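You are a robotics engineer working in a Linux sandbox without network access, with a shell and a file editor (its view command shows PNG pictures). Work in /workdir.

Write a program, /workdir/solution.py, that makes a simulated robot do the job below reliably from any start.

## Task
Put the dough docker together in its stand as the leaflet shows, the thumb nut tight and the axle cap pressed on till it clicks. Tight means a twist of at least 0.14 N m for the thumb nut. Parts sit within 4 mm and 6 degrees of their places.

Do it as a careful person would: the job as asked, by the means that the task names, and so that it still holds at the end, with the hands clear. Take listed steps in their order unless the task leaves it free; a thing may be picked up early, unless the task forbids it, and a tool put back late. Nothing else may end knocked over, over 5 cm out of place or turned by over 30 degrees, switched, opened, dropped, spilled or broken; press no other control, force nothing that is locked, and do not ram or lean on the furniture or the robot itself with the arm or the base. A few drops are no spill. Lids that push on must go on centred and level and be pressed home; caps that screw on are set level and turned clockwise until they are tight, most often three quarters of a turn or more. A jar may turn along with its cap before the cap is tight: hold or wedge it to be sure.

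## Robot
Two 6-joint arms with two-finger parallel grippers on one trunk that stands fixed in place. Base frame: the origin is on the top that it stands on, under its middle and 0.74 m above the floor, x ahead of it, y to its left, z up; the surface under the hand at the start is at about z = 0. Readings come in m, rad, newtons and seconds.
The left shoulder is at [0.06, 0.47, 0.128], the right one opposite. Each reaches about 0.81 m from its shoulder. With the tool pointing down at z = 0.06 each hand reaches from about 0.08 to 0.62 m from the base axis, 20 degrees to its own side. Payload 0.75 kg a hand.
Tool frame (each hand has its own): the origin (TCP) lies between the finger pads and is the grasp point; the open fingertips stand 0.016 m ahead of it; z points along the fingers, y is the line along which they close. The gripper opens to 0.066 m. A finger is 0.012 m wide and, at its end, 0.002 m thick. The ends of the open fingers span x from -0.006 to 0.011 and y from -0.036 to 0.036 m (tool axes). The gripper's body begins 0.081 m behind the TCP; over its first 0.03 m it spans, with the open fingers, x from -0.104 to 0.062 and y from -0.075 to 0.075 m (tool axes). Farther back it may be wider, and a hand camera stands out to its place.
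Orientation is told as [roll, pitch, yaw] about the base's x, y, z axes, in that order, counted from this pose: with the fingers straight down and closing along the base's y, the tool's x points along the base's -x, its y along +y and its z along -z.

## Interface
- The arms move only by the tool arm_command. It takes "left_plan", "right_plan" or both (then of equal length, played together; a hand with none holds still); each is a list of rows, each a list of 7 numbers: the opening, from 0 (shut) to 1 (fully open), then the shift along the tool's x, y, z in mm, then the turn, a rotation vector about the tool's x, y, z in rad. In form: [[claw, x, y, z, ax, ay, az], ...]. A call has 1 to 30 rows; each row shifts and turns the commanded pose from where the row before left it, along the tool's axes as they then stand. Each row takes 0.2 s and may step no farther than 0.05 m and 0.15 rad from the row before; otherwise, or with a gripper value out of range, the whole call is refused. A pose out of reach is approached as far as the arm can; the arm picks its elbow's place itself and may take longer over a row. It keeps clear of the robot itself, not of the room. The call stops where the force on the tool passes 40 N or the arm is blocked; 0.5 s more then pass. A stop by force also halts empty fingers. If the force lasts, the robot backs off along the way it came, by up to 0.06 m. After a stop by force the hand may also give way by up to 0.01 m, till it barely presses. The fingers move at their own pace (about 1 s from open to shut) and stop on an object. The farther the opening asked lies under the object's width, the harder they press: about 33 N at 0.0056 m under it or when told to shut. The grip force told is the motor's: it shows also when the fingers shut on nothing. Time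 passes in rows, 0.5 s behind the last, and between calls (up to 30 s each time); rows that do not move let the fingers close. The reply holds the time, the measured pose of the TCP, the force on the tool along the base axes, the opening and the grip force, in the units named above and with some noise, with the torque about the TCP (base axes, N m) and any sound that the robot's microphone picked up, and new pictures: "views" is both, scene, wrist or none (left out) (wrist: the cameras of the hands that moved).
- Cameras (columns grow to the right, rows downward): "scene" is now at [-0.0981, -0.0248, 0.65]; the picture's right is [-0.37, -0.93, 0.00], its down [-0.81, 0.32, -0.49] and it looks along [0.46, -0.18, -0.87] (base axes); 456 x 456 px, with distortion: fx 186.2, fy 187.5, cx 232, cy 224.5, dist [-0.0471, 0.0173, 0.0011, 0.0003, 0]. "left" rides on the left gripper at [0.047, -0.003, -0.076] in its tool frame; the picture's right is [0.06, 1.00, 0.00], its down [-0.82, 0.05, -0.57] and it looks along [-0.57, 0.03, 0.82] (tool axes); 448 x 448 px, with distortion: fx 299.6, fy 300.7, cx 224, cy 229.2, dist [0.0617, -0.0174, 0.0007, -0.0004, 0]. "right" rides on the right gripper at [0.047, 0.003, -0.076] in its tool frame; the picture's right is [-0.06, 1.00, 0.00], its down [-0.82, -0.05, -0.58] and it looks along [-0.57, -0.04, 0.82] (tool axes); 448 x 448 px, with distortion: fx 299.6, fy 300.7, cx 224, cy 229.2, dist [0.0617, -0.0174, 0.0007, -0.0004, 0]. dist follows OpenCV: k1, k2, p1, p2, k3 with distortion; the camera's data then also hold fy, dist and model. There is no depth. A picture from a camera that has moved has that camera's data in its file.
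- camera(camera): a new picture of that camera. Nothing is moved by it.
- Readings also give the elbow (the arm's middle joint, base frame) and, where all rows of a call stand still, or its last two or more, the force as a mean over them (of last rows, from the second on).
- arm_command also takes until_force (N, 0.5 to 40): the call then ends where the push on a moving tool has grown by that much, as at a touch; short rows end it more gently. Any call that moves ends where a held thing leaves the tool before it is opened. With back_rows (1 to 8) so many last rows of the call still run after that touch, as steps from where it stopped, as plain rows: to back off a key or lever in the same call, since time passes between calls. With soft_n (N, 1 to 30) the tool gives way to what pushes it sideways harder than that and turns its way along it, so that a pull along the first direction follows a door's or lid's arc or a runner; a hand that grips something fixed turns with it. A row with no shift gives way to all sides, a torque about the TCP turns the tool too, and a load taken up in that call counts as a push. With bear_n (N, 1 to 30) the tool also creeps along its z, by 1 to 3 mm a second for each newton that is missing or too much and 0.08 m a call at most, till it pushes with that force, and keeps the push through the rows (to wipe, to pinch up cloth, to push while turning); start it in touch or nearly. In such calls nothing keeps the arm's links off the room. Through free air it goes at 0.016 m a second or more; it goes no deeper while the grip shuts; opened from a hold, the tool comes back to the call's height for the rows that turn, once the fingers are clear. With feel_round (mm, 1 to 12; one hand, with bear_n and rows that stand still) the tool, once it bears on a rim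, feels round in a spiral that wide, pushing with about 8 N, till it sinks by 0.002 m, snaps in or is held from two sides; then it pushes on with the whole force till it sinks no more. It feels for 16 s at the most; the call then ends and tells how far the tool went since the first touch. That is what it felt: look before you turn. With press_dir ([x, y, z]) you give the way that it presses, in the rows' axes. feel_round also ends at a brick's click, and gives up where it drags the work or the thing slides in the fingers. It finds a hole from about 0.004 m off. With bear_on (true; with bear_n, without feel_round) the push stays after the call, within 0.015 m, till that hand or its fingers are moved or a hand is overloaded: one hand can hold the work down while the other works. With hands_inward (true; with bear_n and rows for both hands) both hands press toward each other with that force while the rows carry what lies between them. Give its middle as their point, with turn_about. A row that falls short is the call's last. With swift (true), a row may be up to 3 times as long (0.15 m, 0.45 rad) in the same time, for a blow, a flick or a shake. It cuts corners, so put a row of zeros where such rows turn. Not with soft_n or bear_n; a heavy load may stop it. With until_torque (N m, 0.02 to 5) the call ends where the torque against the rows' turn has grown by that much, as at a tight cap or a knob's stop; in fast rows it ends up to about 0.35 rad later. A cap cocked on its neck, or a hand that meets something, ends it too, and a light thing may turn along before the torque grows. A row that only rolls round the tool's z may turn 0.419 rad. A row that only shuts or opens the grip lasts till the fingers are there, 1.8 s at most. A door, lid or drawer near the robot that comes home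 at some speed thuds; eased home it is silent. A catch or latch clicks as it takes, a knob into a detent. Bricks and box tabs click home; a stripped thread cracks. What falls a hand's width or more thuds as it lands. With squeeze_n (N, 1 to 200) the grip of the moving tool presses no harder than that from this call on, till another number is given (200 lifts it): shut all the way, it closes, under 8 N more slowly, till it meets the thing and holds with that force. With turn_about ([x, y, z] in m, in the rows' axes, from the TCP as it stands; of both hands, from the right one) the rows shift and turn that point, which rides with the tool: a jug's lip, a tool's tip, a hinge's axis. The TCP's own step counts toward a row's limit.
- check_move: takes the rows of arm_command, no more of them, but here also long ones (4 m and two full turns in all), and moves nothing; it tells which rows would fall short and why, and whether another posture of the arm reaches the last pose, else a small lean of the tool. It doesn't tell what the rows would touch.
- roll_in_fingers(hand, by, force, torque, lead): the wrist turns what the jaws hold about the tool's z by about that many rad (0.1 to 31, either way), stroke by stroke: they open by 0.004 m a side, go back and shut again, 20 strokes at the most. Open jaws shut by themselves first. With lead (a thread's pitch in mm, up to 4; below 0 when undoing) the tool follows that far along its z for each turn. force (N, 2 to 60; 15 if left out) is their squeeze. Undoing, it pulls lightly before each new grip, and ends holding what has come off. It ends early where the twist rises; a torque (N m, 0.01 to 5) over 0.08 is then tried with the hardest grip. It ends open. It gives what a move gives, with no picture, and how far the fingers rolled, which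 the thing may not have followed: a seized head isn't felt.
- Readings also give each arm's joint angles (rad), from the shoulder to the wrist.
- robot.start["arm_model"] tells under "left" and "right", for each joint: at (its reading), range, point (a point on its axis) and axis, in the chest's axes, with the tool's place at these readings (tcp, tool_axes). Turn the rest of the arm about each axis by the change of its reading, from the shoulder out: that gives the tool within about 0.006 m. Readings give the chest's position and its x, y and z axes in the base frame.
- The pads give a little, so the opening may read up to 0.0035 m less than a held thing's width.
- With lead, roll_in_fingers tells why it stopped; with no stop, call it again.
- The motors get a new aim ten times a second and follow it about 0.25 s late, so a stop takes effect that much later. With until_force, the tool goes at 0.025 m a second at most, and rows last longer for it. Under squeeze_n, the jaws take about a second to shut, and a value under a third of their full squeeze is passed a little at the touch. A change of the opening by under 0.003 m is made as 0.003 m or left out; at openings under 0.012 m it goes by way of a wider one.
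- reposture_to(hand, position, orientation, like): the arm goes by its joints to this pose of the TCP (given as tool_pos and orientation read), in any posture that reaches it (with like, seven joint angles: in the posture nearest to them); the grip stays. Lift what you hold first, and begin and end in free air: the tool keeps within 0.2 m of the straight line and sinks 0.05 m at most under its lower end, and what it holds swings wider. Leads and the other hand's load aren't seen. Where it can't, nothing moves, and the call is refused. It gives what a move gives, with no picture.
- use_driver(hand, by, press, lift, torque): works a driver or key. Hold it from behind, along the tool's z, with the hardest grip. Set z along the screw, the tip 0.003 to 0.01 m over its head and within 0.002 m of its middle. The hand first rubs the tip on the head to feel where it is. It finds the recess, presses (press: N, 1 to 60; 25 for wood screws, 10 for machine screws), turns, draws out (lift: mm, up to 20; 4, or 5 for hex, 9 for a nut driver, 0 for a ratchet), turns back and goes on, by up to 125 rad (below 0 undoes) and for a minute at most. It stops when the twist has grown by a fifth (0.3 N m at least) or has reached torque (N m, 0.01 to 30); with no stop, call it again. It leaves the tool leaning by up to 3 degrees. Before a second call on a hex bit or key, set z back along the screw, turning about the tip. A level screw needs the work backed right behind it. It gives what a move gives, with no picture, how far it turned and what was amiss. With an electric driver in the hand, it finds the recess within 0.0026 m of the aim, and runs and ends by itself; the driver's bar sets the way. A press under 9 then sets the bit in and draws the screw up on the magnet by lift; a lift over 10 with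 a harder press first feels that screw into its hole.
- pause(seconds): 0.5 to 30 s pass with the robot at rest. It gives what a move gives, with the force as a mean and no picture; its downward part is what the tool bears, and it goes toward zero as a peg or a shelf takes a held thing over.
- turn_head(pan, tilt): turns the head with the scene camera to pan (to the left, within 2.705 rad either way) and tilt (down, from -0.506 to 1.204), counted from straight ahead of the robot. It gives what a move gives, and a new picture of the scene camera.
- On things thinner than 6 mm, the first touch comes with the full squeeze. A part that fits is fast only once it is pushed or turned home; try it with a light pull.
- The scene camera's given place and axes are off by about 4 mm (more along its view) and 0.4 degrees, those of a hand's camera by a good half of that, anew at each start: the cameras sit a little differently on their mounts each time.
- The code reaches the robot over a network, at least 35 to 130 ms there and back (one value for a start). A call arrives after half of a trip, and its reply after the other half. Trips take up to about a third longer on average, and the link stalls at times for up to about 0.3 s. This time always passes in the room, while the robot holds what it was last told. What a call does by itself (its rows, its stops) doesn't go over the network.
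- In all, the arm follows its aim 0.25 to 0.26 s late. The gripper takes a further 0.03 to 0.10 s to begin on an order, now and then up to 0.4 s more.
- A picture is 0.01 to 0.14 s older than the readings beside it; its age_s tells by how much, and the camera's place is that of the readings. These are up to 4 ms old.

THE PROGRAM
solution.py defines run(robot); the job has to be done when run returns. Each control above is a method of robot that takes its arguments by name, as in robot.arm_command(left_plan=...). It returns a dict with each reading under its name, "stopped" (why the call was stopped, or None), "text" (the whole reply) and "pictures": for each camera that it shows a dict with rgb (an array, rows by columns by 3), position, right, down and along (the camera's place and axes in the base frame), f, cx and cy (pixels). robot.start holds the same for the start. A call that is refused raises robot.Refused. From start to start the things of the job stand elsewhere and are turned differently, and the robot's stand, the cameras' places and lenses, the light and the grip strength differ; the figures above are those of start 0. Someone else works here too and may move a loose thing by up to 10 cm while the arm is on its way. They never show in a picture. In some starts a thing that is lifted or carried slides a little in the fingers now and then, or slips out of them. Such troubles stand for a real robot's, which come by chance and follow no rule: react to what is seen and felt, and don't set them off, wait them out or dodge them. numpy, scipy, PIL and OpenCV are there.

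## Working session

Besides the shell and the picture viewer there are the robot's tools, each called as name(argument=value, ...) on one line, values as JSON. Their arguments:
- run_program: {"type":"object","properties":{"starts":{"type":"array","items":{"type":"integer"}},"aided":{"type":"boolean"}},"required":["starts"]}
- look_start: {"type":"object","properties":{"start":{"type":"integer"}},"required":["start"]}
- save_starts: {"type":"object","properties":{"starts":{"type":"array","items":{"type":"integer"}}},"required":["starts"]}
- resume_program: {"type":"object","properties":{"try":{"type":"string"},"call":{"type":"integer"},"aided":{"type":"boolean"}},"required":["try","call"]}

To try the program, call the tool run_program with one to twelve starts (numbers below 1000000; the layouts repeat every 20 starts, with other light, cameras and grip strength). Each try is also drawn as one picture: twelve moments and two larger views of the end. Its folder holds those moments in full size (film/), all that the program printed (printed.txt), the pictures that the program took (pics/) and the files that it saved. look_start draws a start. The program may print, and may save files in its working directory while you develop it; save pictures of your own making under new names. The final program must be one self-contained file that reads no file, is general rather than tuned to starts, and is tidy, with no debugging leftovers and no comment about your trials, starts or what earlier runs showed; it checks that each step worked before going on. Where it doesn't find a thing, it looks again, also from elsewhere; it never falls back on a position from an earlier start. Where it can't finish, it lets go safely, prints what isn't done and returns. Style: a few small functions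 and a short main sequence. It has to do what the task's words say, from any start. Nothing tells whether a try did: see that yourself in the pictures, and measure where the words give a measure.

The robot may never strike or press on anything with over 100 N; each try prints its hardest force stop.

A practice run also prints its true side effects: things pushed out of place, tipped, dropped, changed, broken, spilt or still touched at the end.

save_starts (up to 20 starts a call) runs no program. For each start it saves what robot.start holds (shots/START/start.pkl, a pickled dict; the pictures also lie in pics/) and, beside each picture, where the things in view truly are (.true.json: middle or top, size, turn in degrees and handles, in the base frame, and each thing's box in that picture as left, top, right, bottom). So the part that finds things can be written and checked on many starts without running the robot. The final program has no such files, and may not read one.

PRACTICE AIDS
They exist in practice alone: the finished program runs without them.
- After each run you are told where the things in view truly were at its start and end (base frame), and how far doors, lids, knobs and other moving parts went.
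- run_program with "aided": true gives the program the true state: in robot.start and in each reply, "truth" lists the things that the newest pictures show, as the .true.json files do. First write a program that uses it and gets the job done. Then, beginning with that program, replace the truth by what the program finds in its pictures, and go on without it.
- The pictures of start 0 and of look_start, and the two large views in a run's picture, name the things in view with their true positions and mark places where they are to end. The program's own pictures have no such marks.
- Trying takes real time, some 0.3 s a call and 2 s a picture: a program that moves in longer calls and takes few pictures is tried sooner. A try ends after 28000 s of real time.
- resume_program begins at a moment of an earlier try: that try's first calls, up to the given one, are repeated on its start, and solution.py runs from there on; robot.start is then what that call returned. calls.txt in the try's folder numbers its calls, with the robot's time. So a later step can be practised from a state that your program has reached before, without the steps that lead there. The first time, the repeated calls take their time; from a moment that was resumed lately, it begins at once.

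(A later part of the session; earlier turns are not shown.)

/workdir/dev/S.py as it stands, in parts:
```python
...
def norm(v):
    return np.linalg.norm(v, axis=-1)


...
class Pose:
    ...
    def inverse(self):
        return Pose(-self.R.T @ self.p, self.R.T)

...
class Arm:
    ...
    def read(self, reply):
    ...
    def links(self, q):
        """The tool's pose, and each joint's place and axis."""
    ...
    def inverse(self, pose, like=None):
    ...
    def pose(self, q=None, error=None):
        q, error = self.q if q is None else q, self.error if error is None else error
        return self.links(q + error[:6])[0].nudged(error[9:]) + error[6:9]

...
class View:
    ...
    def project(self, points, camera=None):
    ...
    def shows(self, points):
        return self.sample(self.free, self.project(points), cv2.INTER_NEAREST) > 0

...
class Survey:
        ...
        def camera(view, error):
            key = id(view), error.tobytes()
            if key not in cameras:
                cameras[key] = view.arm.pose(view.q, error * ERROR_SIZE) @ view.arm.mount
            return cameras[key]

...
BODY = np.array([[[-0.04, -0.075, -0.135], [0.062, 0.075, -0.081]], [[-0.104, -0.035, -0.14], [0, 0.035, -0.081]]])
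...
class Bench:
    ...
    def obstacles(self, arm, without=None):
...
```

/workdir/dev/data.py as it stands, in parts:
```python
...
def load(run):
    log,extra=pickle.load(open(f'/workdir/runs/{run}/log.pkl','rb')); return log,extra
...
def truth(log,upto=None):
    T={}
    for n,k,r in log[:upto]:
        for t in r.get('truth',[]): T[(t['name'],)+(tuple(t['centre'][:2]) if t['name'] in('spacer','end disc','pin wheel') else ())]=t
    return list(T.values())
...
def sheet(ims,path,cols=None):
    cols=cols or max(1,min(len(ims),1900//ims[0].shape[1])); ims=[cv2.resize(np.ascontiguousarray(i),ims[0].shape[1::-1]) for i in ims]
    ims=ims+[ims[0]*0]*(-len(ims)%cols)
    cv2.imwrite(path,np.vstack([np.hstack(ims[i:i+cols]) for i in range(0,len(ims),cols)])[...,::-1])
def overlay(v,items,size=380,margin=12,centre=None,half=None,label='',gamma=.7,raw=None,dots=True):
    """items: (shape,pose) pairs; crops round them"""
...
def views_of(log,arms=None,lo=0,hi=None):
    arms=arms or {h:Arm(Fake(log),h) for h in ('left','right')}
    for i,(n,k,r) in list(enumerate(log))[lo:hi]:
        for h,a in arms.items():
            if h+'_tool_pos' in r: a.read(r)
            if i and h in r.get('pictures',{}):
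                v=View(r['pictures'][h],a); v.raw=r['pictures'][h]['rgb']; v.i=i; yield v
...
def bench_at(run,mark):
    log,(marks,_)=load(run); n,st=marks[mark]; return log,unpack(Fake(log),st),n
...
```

run_program(starts=[20,22,24,25,27,31], aided=true)

```text
start 20: the program ran to its end; ended at 791 s after 427 calls; force stops 0; side effects: none; picture: runs/018_start20/film.png
truly, at the start (base frame, m): docker frame middle [0.369, -0.104, 0.024], turned -90.0 degrees; end disc middle [0.31, -0.3, 0.025], turned -90.0 degrees; pin wheel middle [0.195, 0.162, 0.026], turned -90.0 degrees; spacer middle [0.185, -0.305, 0.025], turned -90.0 degrees; pin wheel middle [0.195, 0.072, 0.026], turned -90.0 degrees; spacer middle [0.185, -0.368, 0.025], turned -90.0 degrees; pin wheel middle [0.285, 0.162, 0.026], turned -90.0 degrees; spacer middle [0.245, -0.305, 0.025], turned -90.0 degrees; pin wheel middle [0.285, 0.072, 0.026], turned -90.0 degrees; spacer middle [0.245, -0.368, 0.025], turned -90.0 degrees; pin wheel middle [0.365, 0.117, 0.026], turned -90.0 degrees; end disc middle [0.31, -0.372, 0.025], turned -90.0 degrees; thumb nut middle [0.453, -0.254, 0.019], turned 156.0 degrees; axle cap middle [0.453, -0.367, 0.021], turned 170.0 degrees
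truly, at the end (base frame, m): docker frame middle [0.223, -0.144, 0.11], turned -91.0 degrees; end disc middle [0.228, -0.055, 0.15], turned -163.0 degrees; pin wheel middle [0.223, -0.055, 0.062], turned -65.0 degrees; spacer middle [0.185, -0.305, 0.025], turned -90.0 degrees; pin wheel middle [0.225, -0.055, 0.095], turned -17.0 degrees; pin wheel middle [0.224, -0.055, 0.084], turned -120.0 degrees; pin wheel middle [0.226, -0.055, 0.117], turned -56.0 degrees; pin wheel middle [0.227, -0.056, 0.139], turned -56.0 degrees; thumb nut middle [0.453, -0.254, 0.019], turned 156.0 degrees; axle cap middle [0.453, -0.367, 0.021], turned 170.0 degrees; docker stand middle [0.22, -0.13, 0.064], turned -90.0 degrees; docker drying board middle [0.305, -0.1, 0.014], turned -90.0 degrees
  -0.3] gap 0.0334 held [-0.1  0.  -0.2] [-0.1  0.2 -0. ] 0.78
 tip [-2.4  1.7 -0.2] 0.62 slid [ 0.1 -0.  -0.2] [0.1 0.2 0. ] 0.9
 before [0.5 0.3 1.1] after [-0.1 -0.4 -7.9] IN
mark ring1 113 t=249
wheel seen 0.55 off [-0.1 -1.2 -0.3] gap 0.0536 held [ 0.1  0.1 -0.2] [-0.  -0.1 -0. ] 0.45
 tip [ 0.5 -0.4  0.8] 0.64 slid [ 0.1 -0.2 -0.2] [-0.  -0.1 -0. ] 0.32
 before [-0.1 -0.3 -0.1] after [ 0.1  0.7 -7.8] IN
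mark ring2 146 t=312
spacer seen 0.73 off [1.1 0.  0.9] gap 0.0207 held [ 0.2 -0.  -0.1] [-0.2  0.   0. ] 0.92
 tip [ 1.5  1.5 -0.5] 0.66 slid [0.1 0.  0.1] [ 0.  0. -0.] 0.84
 before [-0.1  0.5  2.2] after [-0.5 -0.3 -9.9] IN
mark ring3 177 t=362
wheel seen 0.45 off [1.5 0.6 0.6] gap 0.0531 held [-0.6  0.2 -0.1] [-0.1  0.1  0. ] 0.49
 tip [ 3.5 -0.5  0.7] 0.51 slid [-0.1 -0.  -0.1] [-0.1  0.2 -0. ] 0.49
 before [-0.1 -0.1  2.2] after [ -0.3   0.7 -10. ] IN
mark ring4 208 t=416
spacer seen 0.68 off [ 0.1 -2.7 21.5] gap 0.0 held [0. 0. 0.] [0. 0. 0.] 0.0
 tip [ 2.5  0.3 -1.2] 0.33 slid [0.  0.2 0. ] [ 0. -0.  0.] 0.11
 before [ 0.3 -0.5  2.6] after [ -0.6   0.2 -10.6] IN
mark ring5 241 t=479
wheel seen 0.52 off [ 0.5 -0.7  1. ] gap 0.0536 held [ 0.1 -0.  -0.2] [ 0.   0.2 -0. ] 0.51
 tip [9.9 0.3 0.6] 0.44 slid [ 0.3 -0.1 -0.1] [ 0.1 -0.2  0. ] 0.49
 before [0.  0.4 3.4] after [ 0.1 -0.5 -9.2] IN
mark ring6 272 t=532
spacer seen 0.72 off [1.2 0.1 1.3] gap 0.0207 held [ 0.4 -0.3 -0.2] [ 0.   0.2 -0. ] 0.91
 tip [ 9.2 -0.  -1.3] 0.53 slid [ 0.1 -0.1  0.1] [-0.  0.  0.] 0.83
 before [0.1 1.1 1.8] after [-0.7 -0.3 -7.3] IN
mark ring7 303 t=583
wheel seen 0.42 off [0.1 0.2 1. ] gap 0.0536 held [-0.3 -0.  -0.2] [-0.1  0.   0. ] 0.52
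 tip [10.  -0.8  1.4] 0.54 slid [ 0.1  0.3 -0.2] [-0.3  0.  -0. ] 0.45
 before [0.4 0.2 2.4] after [-0.2  0.3 -8.7] IN
mark ring8 334 t=636
spacer seen 0.72 off [0.6 0.4 1.2] gap 0.02 held [-0.1 -0.2 -0.2] [ 0.   0.1 -0. ] 0.92
 tip [ 9.   0.3 -1.2] 0.57 slid [ 0.1 -0.1  0. ] [ 0.1 -0.1 -0. ] 0.75
 before [-0.6  0.9  1.3] after [-0.7  1.  -6.8] IN
mark ring9 365 t=689
wheel seen 0.48 off [-0.3  0.5  0.3] gap 0.0536 held [ 0.3  0.1 -0.2] [-0.2  0.   0. ] 0.51
 tip [10.4 -0.3  0.7] 0.52 slid [ 0.1 -0.1 -0.3] [-0.  -0.1 -0. ] 0.43
 before [-0.2  0.3  2.2] after [-0.2  0.3 -8.4] IN
mark ring10 396 t=741
disc seen 1.00 off [-0.1  0.8  0.2] gap 0.0334 held [-0.2 -0.1 -0.2] [-0.   0.2  0. ] 0.92
 tip [ 9.5  0.4 -1.1] 0.63 slid [ 0.1  0.  -0.2] [-0.3 -0.1 -0. ] 0.91
 before [ 0.3 -0.3  1.6] after [ 0.1  0.6 -9.2] IN
mark ring11 427 t=791

start 22: the program ran to its end; ended at 827 s after 454 calls; force stops 0; side effects: none; picture: runs/018_start22/film.png
truly, at the start (base frame, m): docker frame middle [0.319, -0.054, 0.024], turned -90.0 degrees; end disc middle [0.26, -0.25, 0.025], turned -90.0 degrees; pin wheel middle [0.145, 0.212, 0.026], turned -90.0 degrees; spacer middle [0.135, -0.255, 0.025], turned -90.0 degrees; pin wheel middle [0.145, 0.122, 0.026], turned -90.0 degrees; spacer middle [0.135, -0.318, 0.025], turned -90.0 degrees; pin wheel middle [0.235, 0.212, 0.026], turned -90.0 degrees; spacer middle [0.195, -0.255, 0.025], turned -90.0 degrees; pin wheel middle [0.235, 0.122, 0.026], turned -90.0 degrees; spacer middle [0.195, -0.318, 0.025], turned -90.0 degrees; pin wheel middle [0.315, 0.167, 0.026], turned -90.0 degrees; end disc middle [0.26, -0.322, 0.025], turned -90.0 degrees; thumb nut middle [0.323, -0.2, 0.019], turned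 69.0 degrees; axle cap middle [0.401, -0.296, 0.021], turned -129.0 degrees; docker stand middle [0.17, -0.08, 0.064], turned -90.0 degrees; docker drying board middle [0.255, -0.05, 0.014], turned -90.0 degrees
truly, at the end (base frame, m): docker frame middle [0.167, -0.094, 0.11], turned -89.0 degrees; end disc middle [0.163, -0.005, 0.148], turned -163.0 degrees; pin wheel middle [0.167, -0.005, 0.062], turned -90.0 degrees; pin wheel middle [0.109, 0.132, 0.018], turned -133.0 degrees; pin wheel middle [0.166, -0.005, 0.084], turned -121.0 degrees; pin wheel middle [0.164, -0.005, 0.115], turned -57.0 degrees; pin wheel middle [0.163, -0.005, 0.137], turned 56.0 degrees; thumb nut middle [0.323, -0.2, 0.019], turned 69.0 degrees; axle cap middle [0.401, -0.296, 0.021], turned -129.0 degrees; docker stand middle [0.17, -0.08, 0.064], turned -90.0 degrees; docker drying board middle [0.255, -0.05, 0.014], turned -90.0 degrees
 [ 0.9  0.3 -8.7] IN
mark ring2 147 t=318
spacer seen 0.72 off [0.  0.1 0.4] gap 0.0209 held [ 0.2 -0.1 -0.2] [-0.2 -0.1 -0. ] 1.0
 tip [ 1.   1.  -0.1] 0.66 slid [ 0.1 -0.  -0.1] [-0.  -0.1  0. ] 0.82
 before [ 0.6 -0.5  2.2] after [-0.8 -0.2 -7.9] IN
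mark ring3 178 t=369
wheel seen 0.55 off [ 1.3 -1.   1.4] gap 0.0538 held [-0.4 -0.5 -0.2] [-0.  -0.1 -0. ] 0.39
 tip [-0.2 -1.3  0.8] 0.57 slid [ 0.1 -0.  -0.3] [-0.1 -0.2  0. ] 0.44
 before [ 0.6 -0.   2.1] after [ 1.3  0.3 -8.1] IN
mark ring4 209 t=423
spacer seen 0.72 off [-0.9  1.   0.2] gap 0.0209 held [ 0.3 -0.4  0.2] [-0.3  0.1  0. ] 1.0
 tip [-0.4  1.2 -0. ] 0.67 slid [ 0.1 -0.   0. ] [-0.  -0.1  0. ] 0.88
 before [ 0.4 -0.9  2.9] after [-0.1  1.5 -9.4] IN
mark ring5 240 t=474
  [252] stopped: stopped in row 5 (left hand): the held thing left the tool; the commanded pose is now the measured o
wheel seen 0.55 off [ 0.4 -1.   1.6] gap 0.0 held [ 0.1  0.3 -0. ] [ 0. -0.  0.] 0.11
 tip [-1.7 -0.6  0.8] 0.5 slid [ 0.1  0.  -0. ] [-0. -0. -0.] 0.24
 before [-0.2 -1.   4.9] after [-0.1 -0.9  4.8] BLOCKED
 tip [ 0.1 -1.   0.9] 0.4 slid [-0.5 -0.2  0. ] [-0.  0. -0.] 0.12
 before [-0.6 -0.6  5. ] after [ 1.2 -0.6  4.7] BLOCKED
 tip [ 6.1 -7.4 -2.1] 0.32 slid [-0.2 -0.1  0. ] [-0.  0. -0.] 0.22
 before [-0.2 -0.2  0.6] after [ 0.5  0.9 -7.8] IN
mark ring6 297 t=562
spacer seen 0.75 off [0.1 0.2 0.5] gap 0.0201 held [-0.4 -0.  -0.2] [0.1 0.  0. ] 1.0
 tip [-10.2   0.2  -0.9] 0.52 slid [-0.1 -0.1 -0.1] [ 0.1 -0.1 -0. ] 0.79
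 before [-0.7 -0.6 -1.3] after [-0.3 -0.3 -5.6] IN
mark ring7 330 t=624
wheel seen 0.57 off [0.5 0.4 0.4] gap 0.0526 held [-0.4 -0.4 -0.1] [ 0.   0.1 -0. ] 0.45
 tip [-10.   -1.    0.9] 0.53 slid [-0.7  0.  -0.2] [0.2 0.  0. ] 0.43
 before [ 0.7  0.4 -0.2] after [ 1.5 -0.7 -6.4] IN
mark ring8 361 t=676
spacer seen 0.68 off [ 0.3 -0.2  0.3] gap 0.0209 held [-0.1 -0.   0. ] [-0.3 -0.2 -0. ] 1.0
 tip [-10.5   1.5  -0. ] 0.46 slid [0.1 0.  0. ] [-0.  -0.2  0. ] 0.88
 before [ 0.2 -0.   2.1] after [ -0.1  -0.7 -11.2] IN
mark ring9 392 t=725
wheel seen 0.58 off [-0.6  0.9  0.2] gap 0.0538 held [ 0.2  0.1 -0.3] [ 0. -0. -0.] 0.52
 tip [-10.2  -1.3   1. ] 0.54 slid [-0.2 -0.2 -0.1] [-0. -0.  0.] 0.37
 before [-0.8  0.4  1.3] after [ 0.7 -0.2 -8.7] IN
mark ring10 423 t=777
disc seen 1.00 off [0.7 0.2 0.4] gap 0.0334 held [-0.3 -0.1  0.2] [-0.1 -0.1 -0. ] 0.9
 tip [-10.4   0.8   0.3] 0.36 slid [0.1 0.1 0.1] [-0.4  0.1 -0. ] 0.94
 before [-0.6  0.3  1.3] after [-0.3 -0.1 -9.4] IN
mark ring11 454 t=827

start 24: the program ran to its end; ended at 368 s after 179 calls; force stops 0; side effects: none; picture: runs/018_start24/film.png
truly, at the start (base frame, m): docker frame middle [0.369, -0.104, 0.024], turned -90.0 degrees; end disc middle [0.31, -0.3, 0.025], turned -90.0 degrees; pin wheel middle [0.195, 0.162, 0.026], turned -90.0 degrees; spacer middle [0.185, -0.305, 0.025], turned -90.0 degrees; pin wheel middle [0.195, 0.072, 0.026], turned -90.0 degrees; spacer middle [0.185, -0.368, 0.025], turned -90.0 degrees; pin wheel middle [0.285, 0.162, 0.026], turned -90.0 degrees; spacer middle [0.245, -0.305, 0.025], turned -90.0 degrees; pin wheel middle [0.285, 0.072, 0.026], turned -90.0 degrees; spacer middle [0.245, -0.368, 0.025], turned -90.0 degrees; pin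 wheel middle [0.365, 0.117, 0.026], turned -90.0 degrees; end disc middle [0.31, -0.372, 0.025], turned -90.0 degrees; thumb nut middle [0.451, -0.277, 0.019], turned -152.0 degrees; axle cap middle [0.44, -0.375, 0.021], turned 40.0 degrees; docker stand middle [0.22, -0.13, 0.064], turned -90.0 degrees; docker drying board middle [0.305, -0.1, 0.014], turned -90.0 degrees
truly, at the end (base frame, m): docker frame middle [0.22, -0.145, 0.11], turned -90.0 degrees; end disc middle [0.31, -0.3, 0.025], turned -90.0 degrees; pin wheel middle [0.22, -0.056, 0.062], turned -16.0 degrees; spacer middle [0.185, -0.305, 0.025], turned -90.0 degrees; pin wheel middle [0.195, 0.072, 0.026], turned -90.0 degrees; spacer middle [0.22, -0.055, 0.073], turned -123.0 degrees; pin wheel middle [0.285, 0.162, 0.026], turned -90.0 degrees; spacer middle [0.245, -0.305, 0.025], turned -90.0 degrees; pin wheel middle [0.285, 0.072, 0.026], turned -90.0 degrees; spacer middle [0.245, -0.368, 0.025], turned -90.0 degrees; pin wheel middle [0.365, 0.117, 0.026], turned -90.0 degrees; thumb nut middle [0.451, -0.277, 0.019], turned -152.0 degrees; axle cap middle [0.44, -0.375, 0.021], turned 40.0 degrees; docker drying board middle [0.305, -0.1, 0.014], turned -90.0 degrees; docker stand middle [0.22, -0.13, 0.064], turned -90.0 degrees; dough docker leaflet middle [0.593, 0.013, 0.133], turned -91.0 degrees
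survey 0.1105839918023289 11 [ 219.5 -129.9   23.7] [0. 0. 0.] [287.1 -14.7  24.1] [-0.1 89.9  0. ]
mark survey 48 t=133
grip [-10.6 -88.6  79.8] [-79.6  70.1 -57.5] frame [287.1 -14.7  24.1] [-0.1 89.9  0. ] [286.2 -13.7  24.1] [-0.1 89.9 -0. ] 0.41935483870967744 26
off [ 0.4 -0.3 -2.4] [ 0.2 -0.2  0.1]
gap 0.0229
held [219.6 -54.9  56.5] [ 0.3 -0.   0.1] [222.8 -55.7  55.3] [ 0.4 -0.8  2.1] 0.7437722419928826 209 3
stand [ 219.5 -129.9   23.7] [0. 0. 0.] [ 219.7 -130.    23.7] [ 0.  0. -0.] 0.7127659574468085 134
at [ 0.8 -0.4 15.2] [-0.  -0.1 -0.2] [-2.0, 0.9, 2.3]
at [0.2 0.4 1.6] [0.  0.3 0.2] [-1.1, 2.1, 3.6]
seated [0.6 1.  2.3] [ 0.1 -0.4  0.5] 0.7916666666666666 190 [ 219.9 -129.4   23.9] [ 0.  0. -0.] 0.7010869565217391
mark frame 81 t=198
disc seen 0.98 off [-0.3  0.3 -0.4] gap 0.0333 held [-0.1  0.1 -0. ] [-0.1  0.2 -0. ] 0.85
 tip [-2.3 -0.6  0.4] 0.59 slid [ 0.1 -0.  -0.2] [ 0.   0.2 -0. ] 0.96
 before [ 0.6 -0.5  2.5] after [-0.9 -0.4 -8.4] IN
mark ring1 112 t=249
wheel seen 0.78 off [-0.6  1.   0.6] gap 0.0519 held [ 0.4 -0.5 -0.2] [-0.1 -0.1  0. ] 0.62
 tip [-2.3  0.5  1.1] 0.62 slid [ 0.2 -0.2 -0.7] [-0.  -0.1  0. ] 0.65
 before [-0.3  0.5  2.9] after [ 0.9  0.1 -8.2] IN
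mark ring2 145 t=312
spacer seen 0.70 off [ 0.7 -0.7  0.9] gap 0.0209 held [-0.6 -0.   0. ] [-0.1  0.  -0. ] 0.89
 tip [-4.1 -1.6  0.3] 0.58 slid [0.1 0.  0.1] [-0.   0.2  0. ] 0.8
 before [-0.5 -0.6  0.6] after [-0.5 -0.3 -6.8] IN
mark ring3 176 t=362
eback (most recent call last):
  File "solution.py", line 1120, in run
    stack_ring(bench, kind)
    ~~~~~~~~~~^^^^^^^^^^^^^
  File "solution.py", line 1065, in stack_ring
    thread_ring(bench, arm, kind, pick_ring(bench, arm, kind))
                                  ~~~~~~~~~^^^^^^^^^^^^^^^^^^
  File "solution.py", line 1004, in pick_ring
    arm.ease(goal + 0.012 * Z, hold, -0.008 * Z)
    ~~~~~~~~^^^^^^^^^^^^^^^^^^^^^^^^^^^^^^^^^^^^
  File "solution.py", line 235, in ease
    raise Failed(f'the {self.name} arm cannot reach that far')
<run_path>.Failed: the left arm cannot reach that far

start 25: the program ran to its end; ended at 375 s after 181 calls; force stops 0; side effects: none; picture: runs/018_start25/film.png
truly, at the start (base frame, m): docker frame middle [0.319, -0.054, 0.024], turned -90.0 degrees; end disc middle [0.26, -0.25, 0.025], turned -90.0 degrees; pin wheel middle [0.145, 0.212, 0.026], turned -90.0 degrees; spacer middle [0.135, -0.255, 0.025], turned -90.0 degrees; pin wheel middle [0.145, 0.122, 0.026], turned -90.0 degrees; spacer middle [0.135, -0.318, 0.025], turned -90.0 degrees; pin wheel middle [0.235, 0.212, 0.026], turned -90.0 degrees; spacer middle [0.195, -0.255, 0.025], turned -90.0 degrees; pin wheel middle [0.235, 0.122, 0.026], turned -90.0 degrees; spacer middle [0.195, -0.318, 0.025], turned -90.0 degrees; pin wheel middle [0.315, 0.167, 0.026], turned -90.0 degrees; end disc middle [0.26, -0.322, 0.025], turned -90.0 degrees; thumb nut middle [0.353, -0.243,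 0.019], turned -172.0 degrees; axle cap middle [0.306, -0.355, 0.021], turned 23.0 degrees; dough docker leaflet middle [0.541, -0.062, 0.133], turned -88.0 degrees; docker stand middle [0.17, -0.08, 0.064], turned -90.0 degrees
truly, at the end (base frame, m): docker frame middle [0.168, -0.093, 0.11], turned -89.0 degrees; end disc middle [0.26, -0.25, 0.025], turned -90.0 degrees; pin wheel middle [0.168, -0.004, 0.062], turned -84.0 degrees; spacer middle [0.135, -0.255, 0.025], turned -90.0 degrees; pin wheel middle [0.145, 0.122, 0.026], turned -90.0 degrees; spacer middle [0.168, -0.004, 0.073], turned -107.0 degrees; pin wheel middle [0.235, 0.212, 0.026], turned -90.0 degrees; spacer middle [0.195, -0.255, 0.025], turned -90.0 degrees; pin wheel middle [0.235, 0.122, 0.026], turned -90.0 degrees; spacer middle [0.195, -0.318, 0.025], turned -90.0 degrees; pin wheel middle [0.315, 0.167, 0.026], turned -90.0 degrees; thumb nut middle [0.353, -0.243, 0.019], turned -172.0 degrees; axle cap middle [0.306, -0.355, 0.021], turned 23.0 degrees; docker drying board middle [0.255, -0.05, 0.014], turned -90.0 degrees; docker stand middle [0.17, -0.08, 0.064], turned -90.0 degrees; dough docker leaflet middle [0.541, -0.062, 0.133], turned -88.0 degrees
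survey 0.10401159603109812 11 [173.8 -80.5  23.4] [ 0.   0.  -0.2] [241.2  34.9  24.2] [-0.  89.9 -0.1]
mark survey 49 t=135
grip [ -10.5 -106.8   79.8] [-84.7  57.3 -43.6] frame [241.2  34.9  24.2] [-0.  89.9 -0.1] [241.   35.   24.2] [-0.1 89.9  0. ] 0.5571428571428572 39
off [ 0.3  0.9 -0.3] [ 0.2 -0.4 -0. ]
gap 0.0229
held [175.   -5.3  57.1] [ 0.2 -0.3 -0.1] [175.4  -6.8  56.7] [ 0.6 -0.4 -0. ] 0.7247386759581882 208 3
stand [173.8 -80.5  23.4] [ 0.   0.  -0.2] [173.1 -80.3  23.2] [0. 0. 0.] 0.7552083333333334 145
at [-0.8 -0.4 14.6] [-0.3  0.1  0.2] [1.4, 1.8, 2.8]
at [ 0.3 -0.2  1.6] [ 0.1 -0.  -0.2] [1.4, 0.2, 3.3]
seated [0.3 0.5 2.1] [ 0.2 -0.2 -0.1] 0.8041666666666667 193 [173.2 -80.6  23.4] [0. 0. 0.] 0.7258064516129032
mark frame 83 t=201
disc seen 1.00 off [-0.1  0.3  0.3] gap 0.0333 held [-0.1  0.1 -0. ] [-0.1  0.1 -0. ] 0.83
 tip [-1.3  0.6  0.1] 0.68 slid [ 0.5 -0.6 -0.9] [ 0.2  0.4 -0. ] 0.93
 before [1.  0.2 1.2] after [-1.4  1.1 -8.2] IN
mark ring1 114 t=253
wheel seen 0.68 off [ 1.1 -1.   0.7] gap 0.0537 held [-0.2  0.3 -0.4] [-0.1 -0.2  0. ] 0.62
 tip [-2.3  1.1  1.1] 0.69 slid [ 0.   0.  -0.3] [-0.  0.  0.] 0.61
 before [0.8 0.8 1.3] after [-0.1 -0.3 -7.8] IN
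mark ring2 147 t=318
spacer seen 0.73 off [-1.  -0.7 -0.5] gap 0.0208 held [-0.1 -0.  -0.1] [-0.1 -0.  -0. ] 0.84
 tip [-4.8  1.3 -0.1] 0.59 slid [ 0.1 -0.  -0.2] [-0.1 -0.2 -0. ] 0.9
 before [ 0.  -0.8  2. ] after [-0.3  0.4 -8.4] IN
mark ring3 178 t=369
eback (most recent call last):
  File "solution.py", line 1120, in run
    stack_ring(bench, kind)
    ~~~~~~~~~~^^^^^^^^^^^^^
  File "solution.py", line 1065, in stack_ring
    thread_ring(bench, arm, kind, pick_ring(bench, arm, kind))
                                  ~~~~~~~~~^^^^^^^^^^^^^^^^^^
  File "solution.py", line 1004, in pick_ring
    arm.ease(goal + 0.012 * Z, hold, -0.008 * Z)
    ~~~~~~~~^^^^^^^^^^^^^^^^^^^^^^^^^^^^^^^^^^^^
  File "solution.py", line 235, in ease
    raise Failed(f'the {self.name} arm cannot reach that far')
<run_path>.Failed: the left arm cannot reach that far

start 27: the program ran to its end; ended at 392 s after 180 calls; force stops 0; side effects: none; picture: runs/018_start27/film.png
truly, at the start (base frame, m): docker frame middle [0.319, -0.054, 0.024], turned -90.0 degrees; end disc middle [0.26, -0.25, 0.025], turned -90.0 degrees; pin wheel middle [0.145, 0.212, 0.026], turned -90.0 degrees; spacer middle [0.135, -0.255, 0.025], turned -90.0 degrees; pin wheel middle [0.145, 0.122, 0.026], turned -90.0 degrees; spacer middle [0.135, -0.318, 0.025], turned -90.0 degrees; pin wheel middle [0.235, 0.212, 0.026], turned -90.0 degrees; spacer middle [0.195, -0.255, 0.025], turned -90.0 degrees; pin wheel middle [0.235, 0.122, 0.026], turned -90.0 degrees; spacer middle [0.195, -0.318, 0.025], turned -90.0 degrees; pin wheel middle [0.315, 0.167, 0.026], turned -90.0 degrees; end disc middle [0.26, -0.322, 0.025], turned -90.0 degrees; thumb nut middle [0.406, -0.195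, 0.019], turned -39.0 degrees; axle cap middle [0.373, -0.338, 0.021], turned -21.0 degrees; docker drying board middle [0.255, -0.05, 0.014], turned -90.0 degrees; docker stand middle [0.17, -0.08, 0.064], turned -90.0 degrees
truly, at the end (base frame, m): docker frame middle [0.17, -0.093, 0.11], turned -90.0 degrees; end disc middle [0.26, -0.25, 0.025], turned -90.0 degrees; pin wheel middle [0.169, -0.004, 0.062], turned -121.0 degrees; spacer middle [0.135, -0.255, 0.025], turned -90.0 degrees; pin wheel middle [0.145, 0.122, 0.026], turned -90.0 degrees; spacer middle [0.17, -0.004, 0.073], turned -122.0 degrees; pin wheel middle [0.235, 0.212, 0.026], turned -90.0 degrees; spacer middle [0.195, -0.255, 0.025], turned -90.0 degrees; pin wheel middle [0.235, 0.122, 0.026], turned -90.0 degrees; spacer middle [0.195, -0.318, 0.025], turned -90.0 degrees; pin wheel middle [0.315, 0.167, 0.026], turned -90.0 degrees; thumb nut middle [0.406, -0.195, 0.019], turned -39.0 degrees; axle cap middle [0.373, -0.338, 0.021], turned -21.0 degrees; docker drying board middle [0.255, -0.05, 0.014], turned -90.0 degrees; docker stand middle [0.17, -0.08, 0.064], turned -90.0 degrees; dough docker leaflet middle [0.548, -0.072, 0.133], turned -90.0 degrees
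survey 0.10909145907332332 11 [170.8 -81.1  23.7] [ 0.   0.  -0.2] [238.9  33.3  24.2] [-0.1 89.9 -0.1]
mark survey 48 t=142
grip [ -10.5 -106.8   79.8] [-84.7  57.3 -43.6] frame [238.9  33.3  24.2] [-0.1 89.9 -0.1] [238.4  34.   24.2] [ 0.2 89.9 -0.4] 0.6111111111111112 44
off [0.6 0.  0.3] [ 0.  -0.2  0.3]
gap 0.0229
held [170.2  -5.7  55.5] [-0.1 -0.1 -0.2] [170.5  -6.2  55.9] [ 0.2 -0.8  0.1] 0.7137809187279152 202 3
stand [170.8 -81.1  23.7] [ 0.   0.  -0.2] [170.6 -81.5  23.6] [ 0.   0.  -0.4] 0.6632653061224489 130
at [ 0.7 -0.9 14.5] [-0.3 -0.1 -0.1] [1.7, -1.7, 2.3]
at [-0.5  0.9  1.8] [ 0.1 -0.1  0.1] [1.0, 0.0, 5.3]
seated [-0.3  0.6  1.5] [ 0.1 -0.5  0.4] 0.8166666666666667 196 [170.3 -81.2  23.5] [ 0.   0.  -0.5] 0.6684782608695652
mark frame 82 t=210
disc seen 1.00 off [-0.7  0.1  0.2] gap 0.0333 held [-0.1  0.  -0.1] [-0.1  0.1 -0. ] 0.72
 tip [0.6 1.  0.5] 0.64 slid [ 0.1 -0.  -0.4] [-0.1  0.4  0. ] 0.88
 before [-0.6 -0.2  0.8] after [ 0.7  0.5 -8. ] IN
mark ring1 113 t=265
wheel seen 0.63 off [ 0.6 -0.2  1.7] gap 0.0538 held [-0.1 -0.1 -0.1] [-0.  -0.1 -0. ] 0.44
 tip [-1.3  0.3  0.5] 0.71 slid [ 0.   0.1 -0.5] [0.1 0.1 0. ] 0.54
 before [0.1 0.2 1.2] after [-0.2  0.3 -7. ] IN
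mark ring2 146 t=331
spacer seen 0.72 off [0.2 0.6 0.1] gap 0.0208 held [-0.3 -0.  -0.2] [-0.2  0.   0. ] 1.0
 tip [ 0.7  0.9 -0.5] 0.63 slid [ 0.1 -0.   0. ] [0.  0.2 0. ] 0.77
 before [-0.3 -0.1  1.8] after [-0.3  0.8 -5.9] IN
mark ring3 177 t=385
eback (most recent call last):
  File "solution.py", line 1120, in run
    stack_ring(bench, kind)
    ~~~~~~~~~~^^^^^^^^^^^^^
  File "solution.py", line 1065, in stack_ring
    thread_ring(bench, arm, kind, pick_ring(bench, arm, kind))
                                  ~~~~~~~~~^^^^^^^^^^^^^^^^^^
  File "solution.py", line 1004, in pick_ring
    arm.ease(goal + 0.012 * Z, hold, -0.008 * Z)
    ~~~~~~~~^^^^^^^^^^^^^^^^^^^^^^^^^^^^^^^^^^^^
  File "solution.py", line 235, in ease
    raise Failed(f'the {self.name} arm cannot reach that far')
<run_path>.Failed: the left arm cannot reach that far

start 31: the program ran to its end; ended at 795 s after 428 calls; force stops 0; side effects: none; picture: runs/018_start31/film.png
truly, at the start (base frame, m): docker frame middle [0.319, -0.054, 0.024], turned -90.0 degrees; end disc middle [0.26, -0.25, 0.025], turned -90.0 degrees; pin wheel middle [0.145, 0.212, 0.026], turned -90.0 degrees; spacer middle [0.135, -0.255, 0.025], turned -90.0 degrees; pin wheel middle [0.145, 0.122, 0.026], turned -90.0 degrees; spacer middle [0.135, -0.318, 0.025], turned -90.0 degrees; pin wheel middle [0.235, 0.212, 0.026], turned -90.0 degrees; spacer middle [0.195, -0.255, 0.025], turned -90.0 degrees; pin wheel middle [0.235, 0.122, 0.026], turned -90.0 degrees; spacer middle [0.195, -0.318, 0.025], turned -90.0 degrees; pin wheel middle [0.315, 0.167, 0.026], turned -90.0 degrees; end disc middle [0.26, -0.322, 0.025], turned -90.0 degrees; thumb nut middle [0.34, -0.193, 0.019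], turned -107.0 degrees; axle cap middle [0.38, -0.358, 0.021], turned 158.0 degrees; dough docker leaflet middle [0.538, -0.084, 0.133], turned -91.0 degrees; docker stand middle [0.17, -0.08, 0.064], turned -90.0 degrees
truly, at the end (base frame, m): docker frame middle [0.169, -0.094, 0.11], turned -90.0 degrees; end disc middle [0.169, -0.005, 0.16], turned -162.0 degrees; pin wheel middle [0.17, -0.005, 0.062], turned -91.0 degrees; pin wheel middle [0.17, -0.005, 0.105], turned -19.0 degrees; pin wheel middle [0.17, -0.005, 0.084], turned -125.0 degrees; pin wheel middle [0.169, -0.005, 0.127], turned -61.0 degrees; pin wheel middle [0.169, -0.005, 0.149], turned -17.0 degrees; thumb nut middle [0.34, -0.193, 0.019], turned -107.0 degrees; axle cap middle [0.38, -0.358, 0.021], turned 158.0 degrees; docker stand middle [0.17, -0.08, 0.064], turned -90.0 degrees; docker drying board middle [0.255, -0.05, 0.014], turned -90.0 degrees; dough docker leaflet middle [0.538, -0.084, 0.133], turned -91.0 degrees
.2  0. ] 0.89
 tip [ 0.8 -1.3  0.3] 0.65 slid [ 0.  -0.  -0.4] [-0.   0.6 -0. ] 0.94
 before [-0.6  0.3  3.7] after [-0.3  0.1 -7.2] IN
  [111] heard: thud
mark ring1 114 t=255
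wheel seen 0.55 off [ 0.5  0.4 -0.5] gap 0.054 held [-0.3  0.5 -0.2] [-0.1 -0.1 -0. ] 0.45
 tip [-2.  -0.2  0.5] 0.62 slid [-0.  -0.1 -0.4] [-0.   0.1 -0. ] 0.46
 before [-0.4 -0.5  1.5] after [ 2.4  0.3 -7.8] IN
mark ring2 147 t=321
spacer seen 0.72 off [-0.  -0.8 -0.5] gap 0.021 held [ 0.3 -0.  -0. ] [-0.1  0.  -0. ] 0.97
 tip [ 1.2 -1.  -0. ] 0.63 slid [ 0.1  0.  -0. ] [ 0.   0.2 -0. ] 0.83
 before [-0.4 -0.4  2.4] after [-0.5  0.1 -7.3] IN
mark ring3 178 t=372
wheel seen 0.57 off [ 0.4 -0.9 -0.1] gap 0.054 held [ 0.1  0.3 -0. ] [-0.  -0.1  0. ] 0.51
 tip [-1.2  0.2  1.2] 0.62 slid [ 0.  -0.1 -0.4] [ 0.2 -0.3 -0. ] 0.48
 before [-0.9  0.2  2.3] after [ 1.2 -0.9 -5.2] IN
mark ring4 209 t=426
spacer seen 0.73 off [2.8 1.7 1.7] gap 0.021 held [ 0.3 -0.2 -0.2] [ 0.   0.2 -0. ] 0.92
 tip [ 3.  -0.9  0.3] 0.57 slid [ 0.1 -0.1 -0. ] [0.1 0.2 0. ] 0.82
 before [0.7 0.3 2.5] after [ -0.6   0.4 -11. ] IN
mark ring5 240 t=478
wheel seen 0.62 off [-0.5  0.5  0.5] gap 0.054 held [-0.7  0.1 -0.3] [0.  0.2 0. ] 0.55
 tip [1.2 0.3 1. ] 0.57 slid [ 0.   0.  -0.2] [ 0. -0. -0.] 0.49
 before [ 0.2 -0.2  2.1] after [ 0.4 -0.8 -6.3] IN
mark ring6 271 t=530
spacer seen 0.70 off [ 0.1 -0.5 -0.1] gap 0.0202 held [-0.3 -0.1 -0.2] [0.1 0.1 0. ] 0.89
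 tip [ 2.  -1.8  0.3] 0.65 slid [-0.1 -0.1 -0. ] [ 0.2 -0.1  0. ] 0.79
 before [ 0.1 -0.2  2.6] after [-0.4  0.8 -8.4] IN
mark ring7 304 t=592
wheel seen 0.67 off [-0.   0.2 -0.1] gap 0.053 held [-0.3 -0.7 -0.1] [-0.1 -0.1 -0. ] 0.58
 tip [ 0.1 -0.1  0.4] 0.57 slid [ 0.2 -0.2 -0.4] [-0.1 -0.1  0. ] 0.57
 before [ 0.1 -0.3  1.4] after [-0.2  0.7 -8.6] IN
mark ring8 335 t=644
spacer seen 0.73 off [ 1.   1.1 -0.5] gap 0.021 held [ 0.3  0.  -0.3] [-0.1  0.2  0. ] 1.0
 tip [ 0.4 -0.2  0.4] 0.66 slid [ 0.2  0.  -0.1] [-0.1  0.1  0. ] 0.8
 before [-0.8 -0.2  2.4] after [-0.7  1.5 -7.9] IN
mark ring9 366 t=694
wheel seen 0.67 off [-0.6 -1.6  3.4] gap 0.054 held [ 0.3 -0.1 -0.1] [-0.1  0.  -0. ] 0.56
 tip [-0.8  0.6  1.6] 0.69 slid [ 0.  -0.2 -0.4] [-0.1 -0.2 -0. ] 0.51
 before [-0.3 -0.5  2.9] after [ 0.1 -0.  -8.8] IN
mark ring10 397 t=745
disc seen 0.97 off [0.1 0.8 0.5] gap 0.035 held [-0.1 -0.  -0.2] [-0.2  0.1  0. ] 0.86
 tip [-0.5 -0.1  0.5] 0.69 slid [ 0.1  0.1 -0.2] [-0.2 -0.  -0. ] 0.95
 before [ 0.4 -0.2  1.5] after [-0.1 -0.9 -9.6] IN
mark ring11 428 t=795
```

```bash
cd /workdir
cat > tmp/t1.py <<'E'
import sys; sys.path.insert(0,'/workdir/dev')
from data import *
log,b,n=bench_at('018_start20','ring4')
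a=b.right
for i in range(n,n+16):
    nm,k,r=log[i]; a.read(r)
    print(i,len(k.get('right_plan',[])),(a.pose().p*1000).round(1),a.q.round(2),r['right_ft_force'],r['right_finger_gap'])
a.read(log[n+9][2]); 
th=b.obstacles(a,None); t=a.pose(); print(t.R)
local=(t.inverse()@th[:,:3])[:,None]
boxes=BODY
d=(norm(local-np.clip(local,boxes[:,0],boxes[:,1])).min(1)-th[:,3]); j=np.argsort(d)[:5]; print(d[j],th[j],local[j])
print(a.links(a.q)[1])
log,b,n=bench_at('018_start22','ring5')
a=b.left
for i in range(n,n+16):
    nm,k,r=log[i]; a.read(r)
    print(i,len(k.get('left_plan',[])),(a.pose().p*1000).round(1),r['left_ft_force'],r['left_finger_gap'],r['left_grip_force'],r['stopped'])
E
python3 tmp/t1.py; ls runs/018_start20/film
```

```text
208 0 [ 262.4 -393.   251.5] [ 0.33 -0.49  1.97  0.    1.66  0.01] [1.7, 0.8, -0.1] 0.0322
209 2 [ 262.4 -393.   251.5] [ 0.33 -0.49  1.97  0.    1.66  0.01] [0.8, 0.9, 0.9] 0.0322
210 30 [ 195.4 -304.5   88. ] [ 1.25 -0.57  2.66 -0.57  0.87 -1.79] [2.9, 8.1, 2.5] 0.0322
211 2 [ 189.7 -302.3   83.5] [ 1.28 -0.57  2.68 -0.58  0.85 -1.86] [1.8, 8.0, 1.8] 0.0322
212 1 [ 189.9 -302.    83.4] [ 1.29 -0.57  2.69 -0.59  0.85 -1.86] [2.6, 6.9, 3.5] 0.0322
213 5 [ 187.4 -306.3   58.6] [ 1.3  -0.51  2.74 -0.66  0.77 -1.73] [0.4, 0.6, 6.2] 0.0322
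214 6 [ 186.9 -305.9   56. ] [ 1.31 -0.5   2.75 -0.67  0.76 -1.72] [-0.9, 1.2, 5.5] 0.0322
215 7 [ 186.8 -306.3   55.5] [ 1.3  -0.5   2.75 -0.67  0.75 -1.72] [-0.9, -0.7, 6.7] 0.0322
216 8 [ 186.9 -306.4   54.6] [ 1.3  -0.49  2.75 -0.67  0.75 -1.72] [-0.4, -0.3, 3.4] 0.0322
217 9 [ 186.7 -306.6   54.3] [ 1.3  -0.49  2.75 -0.67  0.75 -1.72] [-0.2, -0.7, 3.1] 0.0322
218 15 [ 186.7 -307.    54. ] [ 1.3  -0.49  2.75 -0.67  0.75 -1.72] [-0.8, -1.2, 3.0] 0.0322
219 2 [ 186.6 -307.1   53.9] [ 1.3  -0.49  2.75 -0.67  0.75 -1.72] [0.2, 0.5, 2.5] 0.0
220 5 [ 186.4 -305.4   66.9] [ 1.3  -0.53  2.72 -0.62  0.8  -1.79] [-0.1, 0.8, -9.0] 0.0
221 5 [ 187.1 -306.4  107.2] [ 1.29 -0.65  2.63 -0.53  0.97 -1.93] [-0.6, 1.5, -7.5] 0.0
222 1 [ 187.2 -306.2  107.5] [ 1.29 -0.65  2.63 -0.53  0.97 -1.93] [0.0, 1.9, -8.1] 0.0
223 17 [180.3 -67.6 258.4] [ 1.5   0.07  1.47 -0.49  1.48 -1.94] [-0.8, -12.1, -6.9] 0.0
[[ 0.85    0.2945  0.4368]
 [ 0.2648 -0.9556  0.1291]
 [ 0.4555  0.0059 -0.8902]]
[0.0471 0.0526 0.0546 0.0547 0.055 ] [[ 0.2157 -0.2239  0.1095  0.009 ]
 [ 0.2273 -0.2284  0.1066  0.012 ]
 [ 0.2272 -0.2175  0.1066  0.012 ]
 [ 0.2277 -0.2238  0.1095  0.009 ]
 [ 0.2157 -0.2239  0.0999  0.009 ]] [[[ 0.0717 -0.0702 -0.0258]]

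 [[ 0.079  -0.0625 -0.0187]]

 [[ 0.0818 -0.073  -0.0174]]

 [[ 0.0819 -0.0667 -0.0205]]

 [[ 0.0673 -0.0702 -0.0173]]]
[[ 0.06   -0.47    0.128 ]
 [ 0.06   -0.47    0.128 ]
 [ 0.0365 -0.5558  0.4206]
 [ 0.0975 -0.3326  0.2297]
 [ 0.0975 -0.3326  0.2297]
 [ 0.0975 -0.3326  0.2297]]
240 0 [256.1 400.  253.1] [0.9, -1.3, 0.2] 0.0657 0.0 None
241 2 [256.1 400.  253.1] [1.7, -0.2, 0.1] 0.0657 0.1 None
242 13 [157.1 123.5  82.1] [-3.7, 9.3, 0.3] 0.0657 0.2 None
243 1 [157.1 123.2  82.1] [-4.8, 9.0, 0.8] 0.0657 0.1 None
244 6 [154.6 123.5  59.8] [-3.8, 10.6, -0.1] 0.0657 0.1 None
245 5 [152.1 122.3  54. ] [0.9, -2.5, 4.9] 0.0657 0.1 None
246 5 [153.4 122.4  47.5] [0.6, -3.3, 3.6] 0.0657 0.0 None
247 4 [153.1 124.4  44.4] [0.3, -2.8, 3.4] 0.0657 0.0 None
248 4 [152.8 122.5  42.9] [0.6, -4.1, 4.5] 0.0657 0.0 None
249 5 [153.7 122.   33.1] [0.4, -1.8, 3.9] 0.0657 0.0 None
250 2 [154.1 122.   32.6] [-0.2, 0.4, 5.8] 0.0538 28.0 None
251 5 [155.5 122.5  44.6] [0.4, 0.4, -6.0] 0.0538 27.9 None
252 5 [154.8 123.6  86.7] [-1.1, -0.4, 1.1] 0.0 22.0 stopped in row 5 (left hand): the held thing left the tool; the commanded pose is now the measured one
253 1 [154.8 123.6  86.7] [-1.0, -0.6, 0.9] 0.0 21.4 None
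254 16 [202.9  35.6 234.3] [2.7, -3.5, -2.0] 0.0 22.3 None
255 3 [202.   36.2 219.9] [6.9, -11.2, 4.4] 0.0 22.0 None
00_0s.png
01_39s.png
02_70s.png
03_111s.png
04_140s.png
05_198s.png
06_249s.png
07_347s.png
08_430s.png
09_591s.png
10_694s.png
11_791s.png
```

```bash
cd /workdir && cat > tmp/t1.py <<'E'
import sys; sys.path.insert(0,'/workdir/dev')
from data import *
log,b,n=bench_at('018_start20','ring4')
print(log[218][2]['text'])
am=log[0][2]['arm_model']['right']
print([ (j['range'],j['at']) for j in am['joints']] if isinstance(am,dict) and 'joints' in am else am)
# max elbow seen over all logs
import glob
for run in sorted(glob.glob('/workdir/runs/018*')):
    log,_=load(run.split('/')[-1])
    for h in ('left','right'):
        Q=np.array([r[h+'_joint angles'] for _,_,r in log if h+'_joint angles' in r]); print(run[-7:],h,Q.min(0),Q.max(0))
E
python3 tmp/t1.py
```

```text
time: 438.3
left_tool_pos: [0.2583, 0.4008, 0.2492]
left_orientation: [-0.002, 0.0, -0.331]
left_ft_force: [2.6, -1.7, 0.3]
left_mean force: [2.69, -1.28, 0.37]
left_ft_torque: [0.01, 0.0, 0.03]
left_finger_gap: 0.0651
left_grip_force: 0.0
left_joint angles: [0.335, -0.49, 0.0, 1.967, 0.002, 1.665, 0.002]
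left_elbow: [-0.0241, 0.4989, 0.4212]
right_tool_pos: [0.1908, -0.3124, 0.054]
right_orientation: [0.071, 0.494, -2.775]
right_ft_force: [-0.8, -1.2, 3.0]
right_mean force: [-0.7, -0.71, 2.79]
right_ft_torque: [-0.17, -0.02, -0.12]
right_finger_gap: 0.0322
right_grip_force: 0.0
right_joint angles: [1.304, -0.49, 0.0, 2.752, -0.67, 0.75, -1.716]
right_elbow: [0.0369, -0.5558, 0.4212]
right joints allow a turn about the tool's z of: [4.712, 0.0]
chest position: [-0.0001, 0.0003, 0.128]
chest axes: [[1.0, 0.0, 0.0], [0.0, 1.0, 0.0], [0.0, 0.0, 1.0]]
head pan, tilt: [-0.099, 1.1]
{'at': [-0.05253, -0.17506, 0.0, 1.5036, -0.00192, 1.823, -0.05201], 'range': [[-3.05433, 3.05433], [-1.81514, 1.22173], [0.0, 0.0], [0.03491, 3.10669], [-3.05433, 3.05433], [-1.8326, 2.19911], [-3.05433, 3.05433]], 'point': [[0.06, -0.47, -0.048], [0.06, -0.47, 0.0], [0.06, -0.47, 0.0], [0.0664, -0.4703, 0.3058], [0.2603, -0.4805, 0.3538], [0.3572, -0.4856, 0.3778], [0.3562, -0.4857, 0.273]], 'axis': [[0.0, 0.0, 1.0], [0.0524, 0.9986, 0.0], [0.0, 0.0, 0.0], [0.0524, 0.9986, 0.0], [0.9695, -0.0509, 0.2398], [0.0529, 0.9986, -0.0018], [-0.0101, -0.0013, -0.9999]], 'slides': [False, False, False, False, False, False, False], 'tcp': [0.3553, -0.4859, 0.178], 'tool_axes': [[-1.0, 0.0017, 0.0093], [0.0017, 1.0, -0.0013], [-0.0093, -0.0013, -1.0]]}
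start20 left [ 0.002 -0.499  0.     0.6   -0.517  0.309 -2.751] [1.504 0.731 0.    2.463 0.705 1.82  2.712]
start20 right [-0.052 -0.707  0.     1.152 -1.553  0.724 -2.772] [1.803 0.574 0.    2.754 0.698 1.824 2.761]
start22 left [-0.002 -0.497  0.     1.192 -0.691  0.346 -2.826] [1.511 0.574 0.    2.672 0.742 1.67  2.655]
start22 right [ 0.291 -0.745  0.     1.168 -1.784  0.771 -2.759] [1.962 0.449 0.    2.644 0.449 1.936 2.742]
start24 left [ 0.002 -0.496  0.     0.581 -0.483  0.3   -2.73 ] [1.506 0.74  0.    2.478 0.513 1.772 2.747]
start24 right [ 0.026 -0.77   0.     1.208 -1.433  0.99  -2.745] [1.822 0.536 0.    2.52  0.534 1.782 2.784]
start25 left [-0.002 -0.503  0.     1.136 -0.635  0.365 -2.73 ] [1.499 0.386 0.    2.656 0.469 1.803 2.751]
start25 right [ 0.255 -0.784  0.     1.19  -1.682  0.808 -2.719] [1.958 0.408 0.    2.534 0.56  1.801 2.805]
start27 left [ 0.326 -0.492  0.     0.33  -0.738  0.546 -2.752] [1.593 0.784 0.    2.527 0.483 2.044 2.733]
start27 right [ 0.218 -0.803  0.     1.208 -1.613  0.82  -2.77 ] [1.943 0.408 0.    2.534 0.621 1.955 2.733]
start31 left [ 0.002 -0.497  0.     1.061 -0.646  0.337 -2.772] [1.538 0.569 0.    2.676 0.827 1.838 2.716]
start31 right [ 0.23  -0.791  0.     1.206 -1.607  0.747 -2.744] [1.957 0.401 0.    2.665 0.625 1.847 2.768]
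```

```bash
cd /workdir && cat > tmp/t1.py <<'E'
import sys; sys.path.insert(0,'/workdir/dev')
from data import *
ims=[]
for run in ('018_start20','018_start22','018_start24','018_start25','018_start27','018_start31'):
    log,b,n=bench_at(run,'survey'); V=list(views_of(log,{'left':b.left,'right':b.right},0,n))
    t=[t for t in truth(log,n) if t['name']=='thumb nut'][0]; c=np.array(t['centre'])
    W=sorted([v for v in V if v.shows(c+.012*np.array([X,-X,Y,-Y])).all()],key=lambda v:norm(v.camera.p-c))[:9]
    row=[overlay(v,[],size=170,centre=v.project(c),half=32,label='%s %.0f'%(run[-2:],1000*norm(v.camera.p-c)),gamma=1) for v in W]
    ims+=row+[row[0]*0]*(9-len(row))
sheet(ims,'tmp/a.png',9)
E
python3 tmp/t1.py
```

```text
(no output)
```

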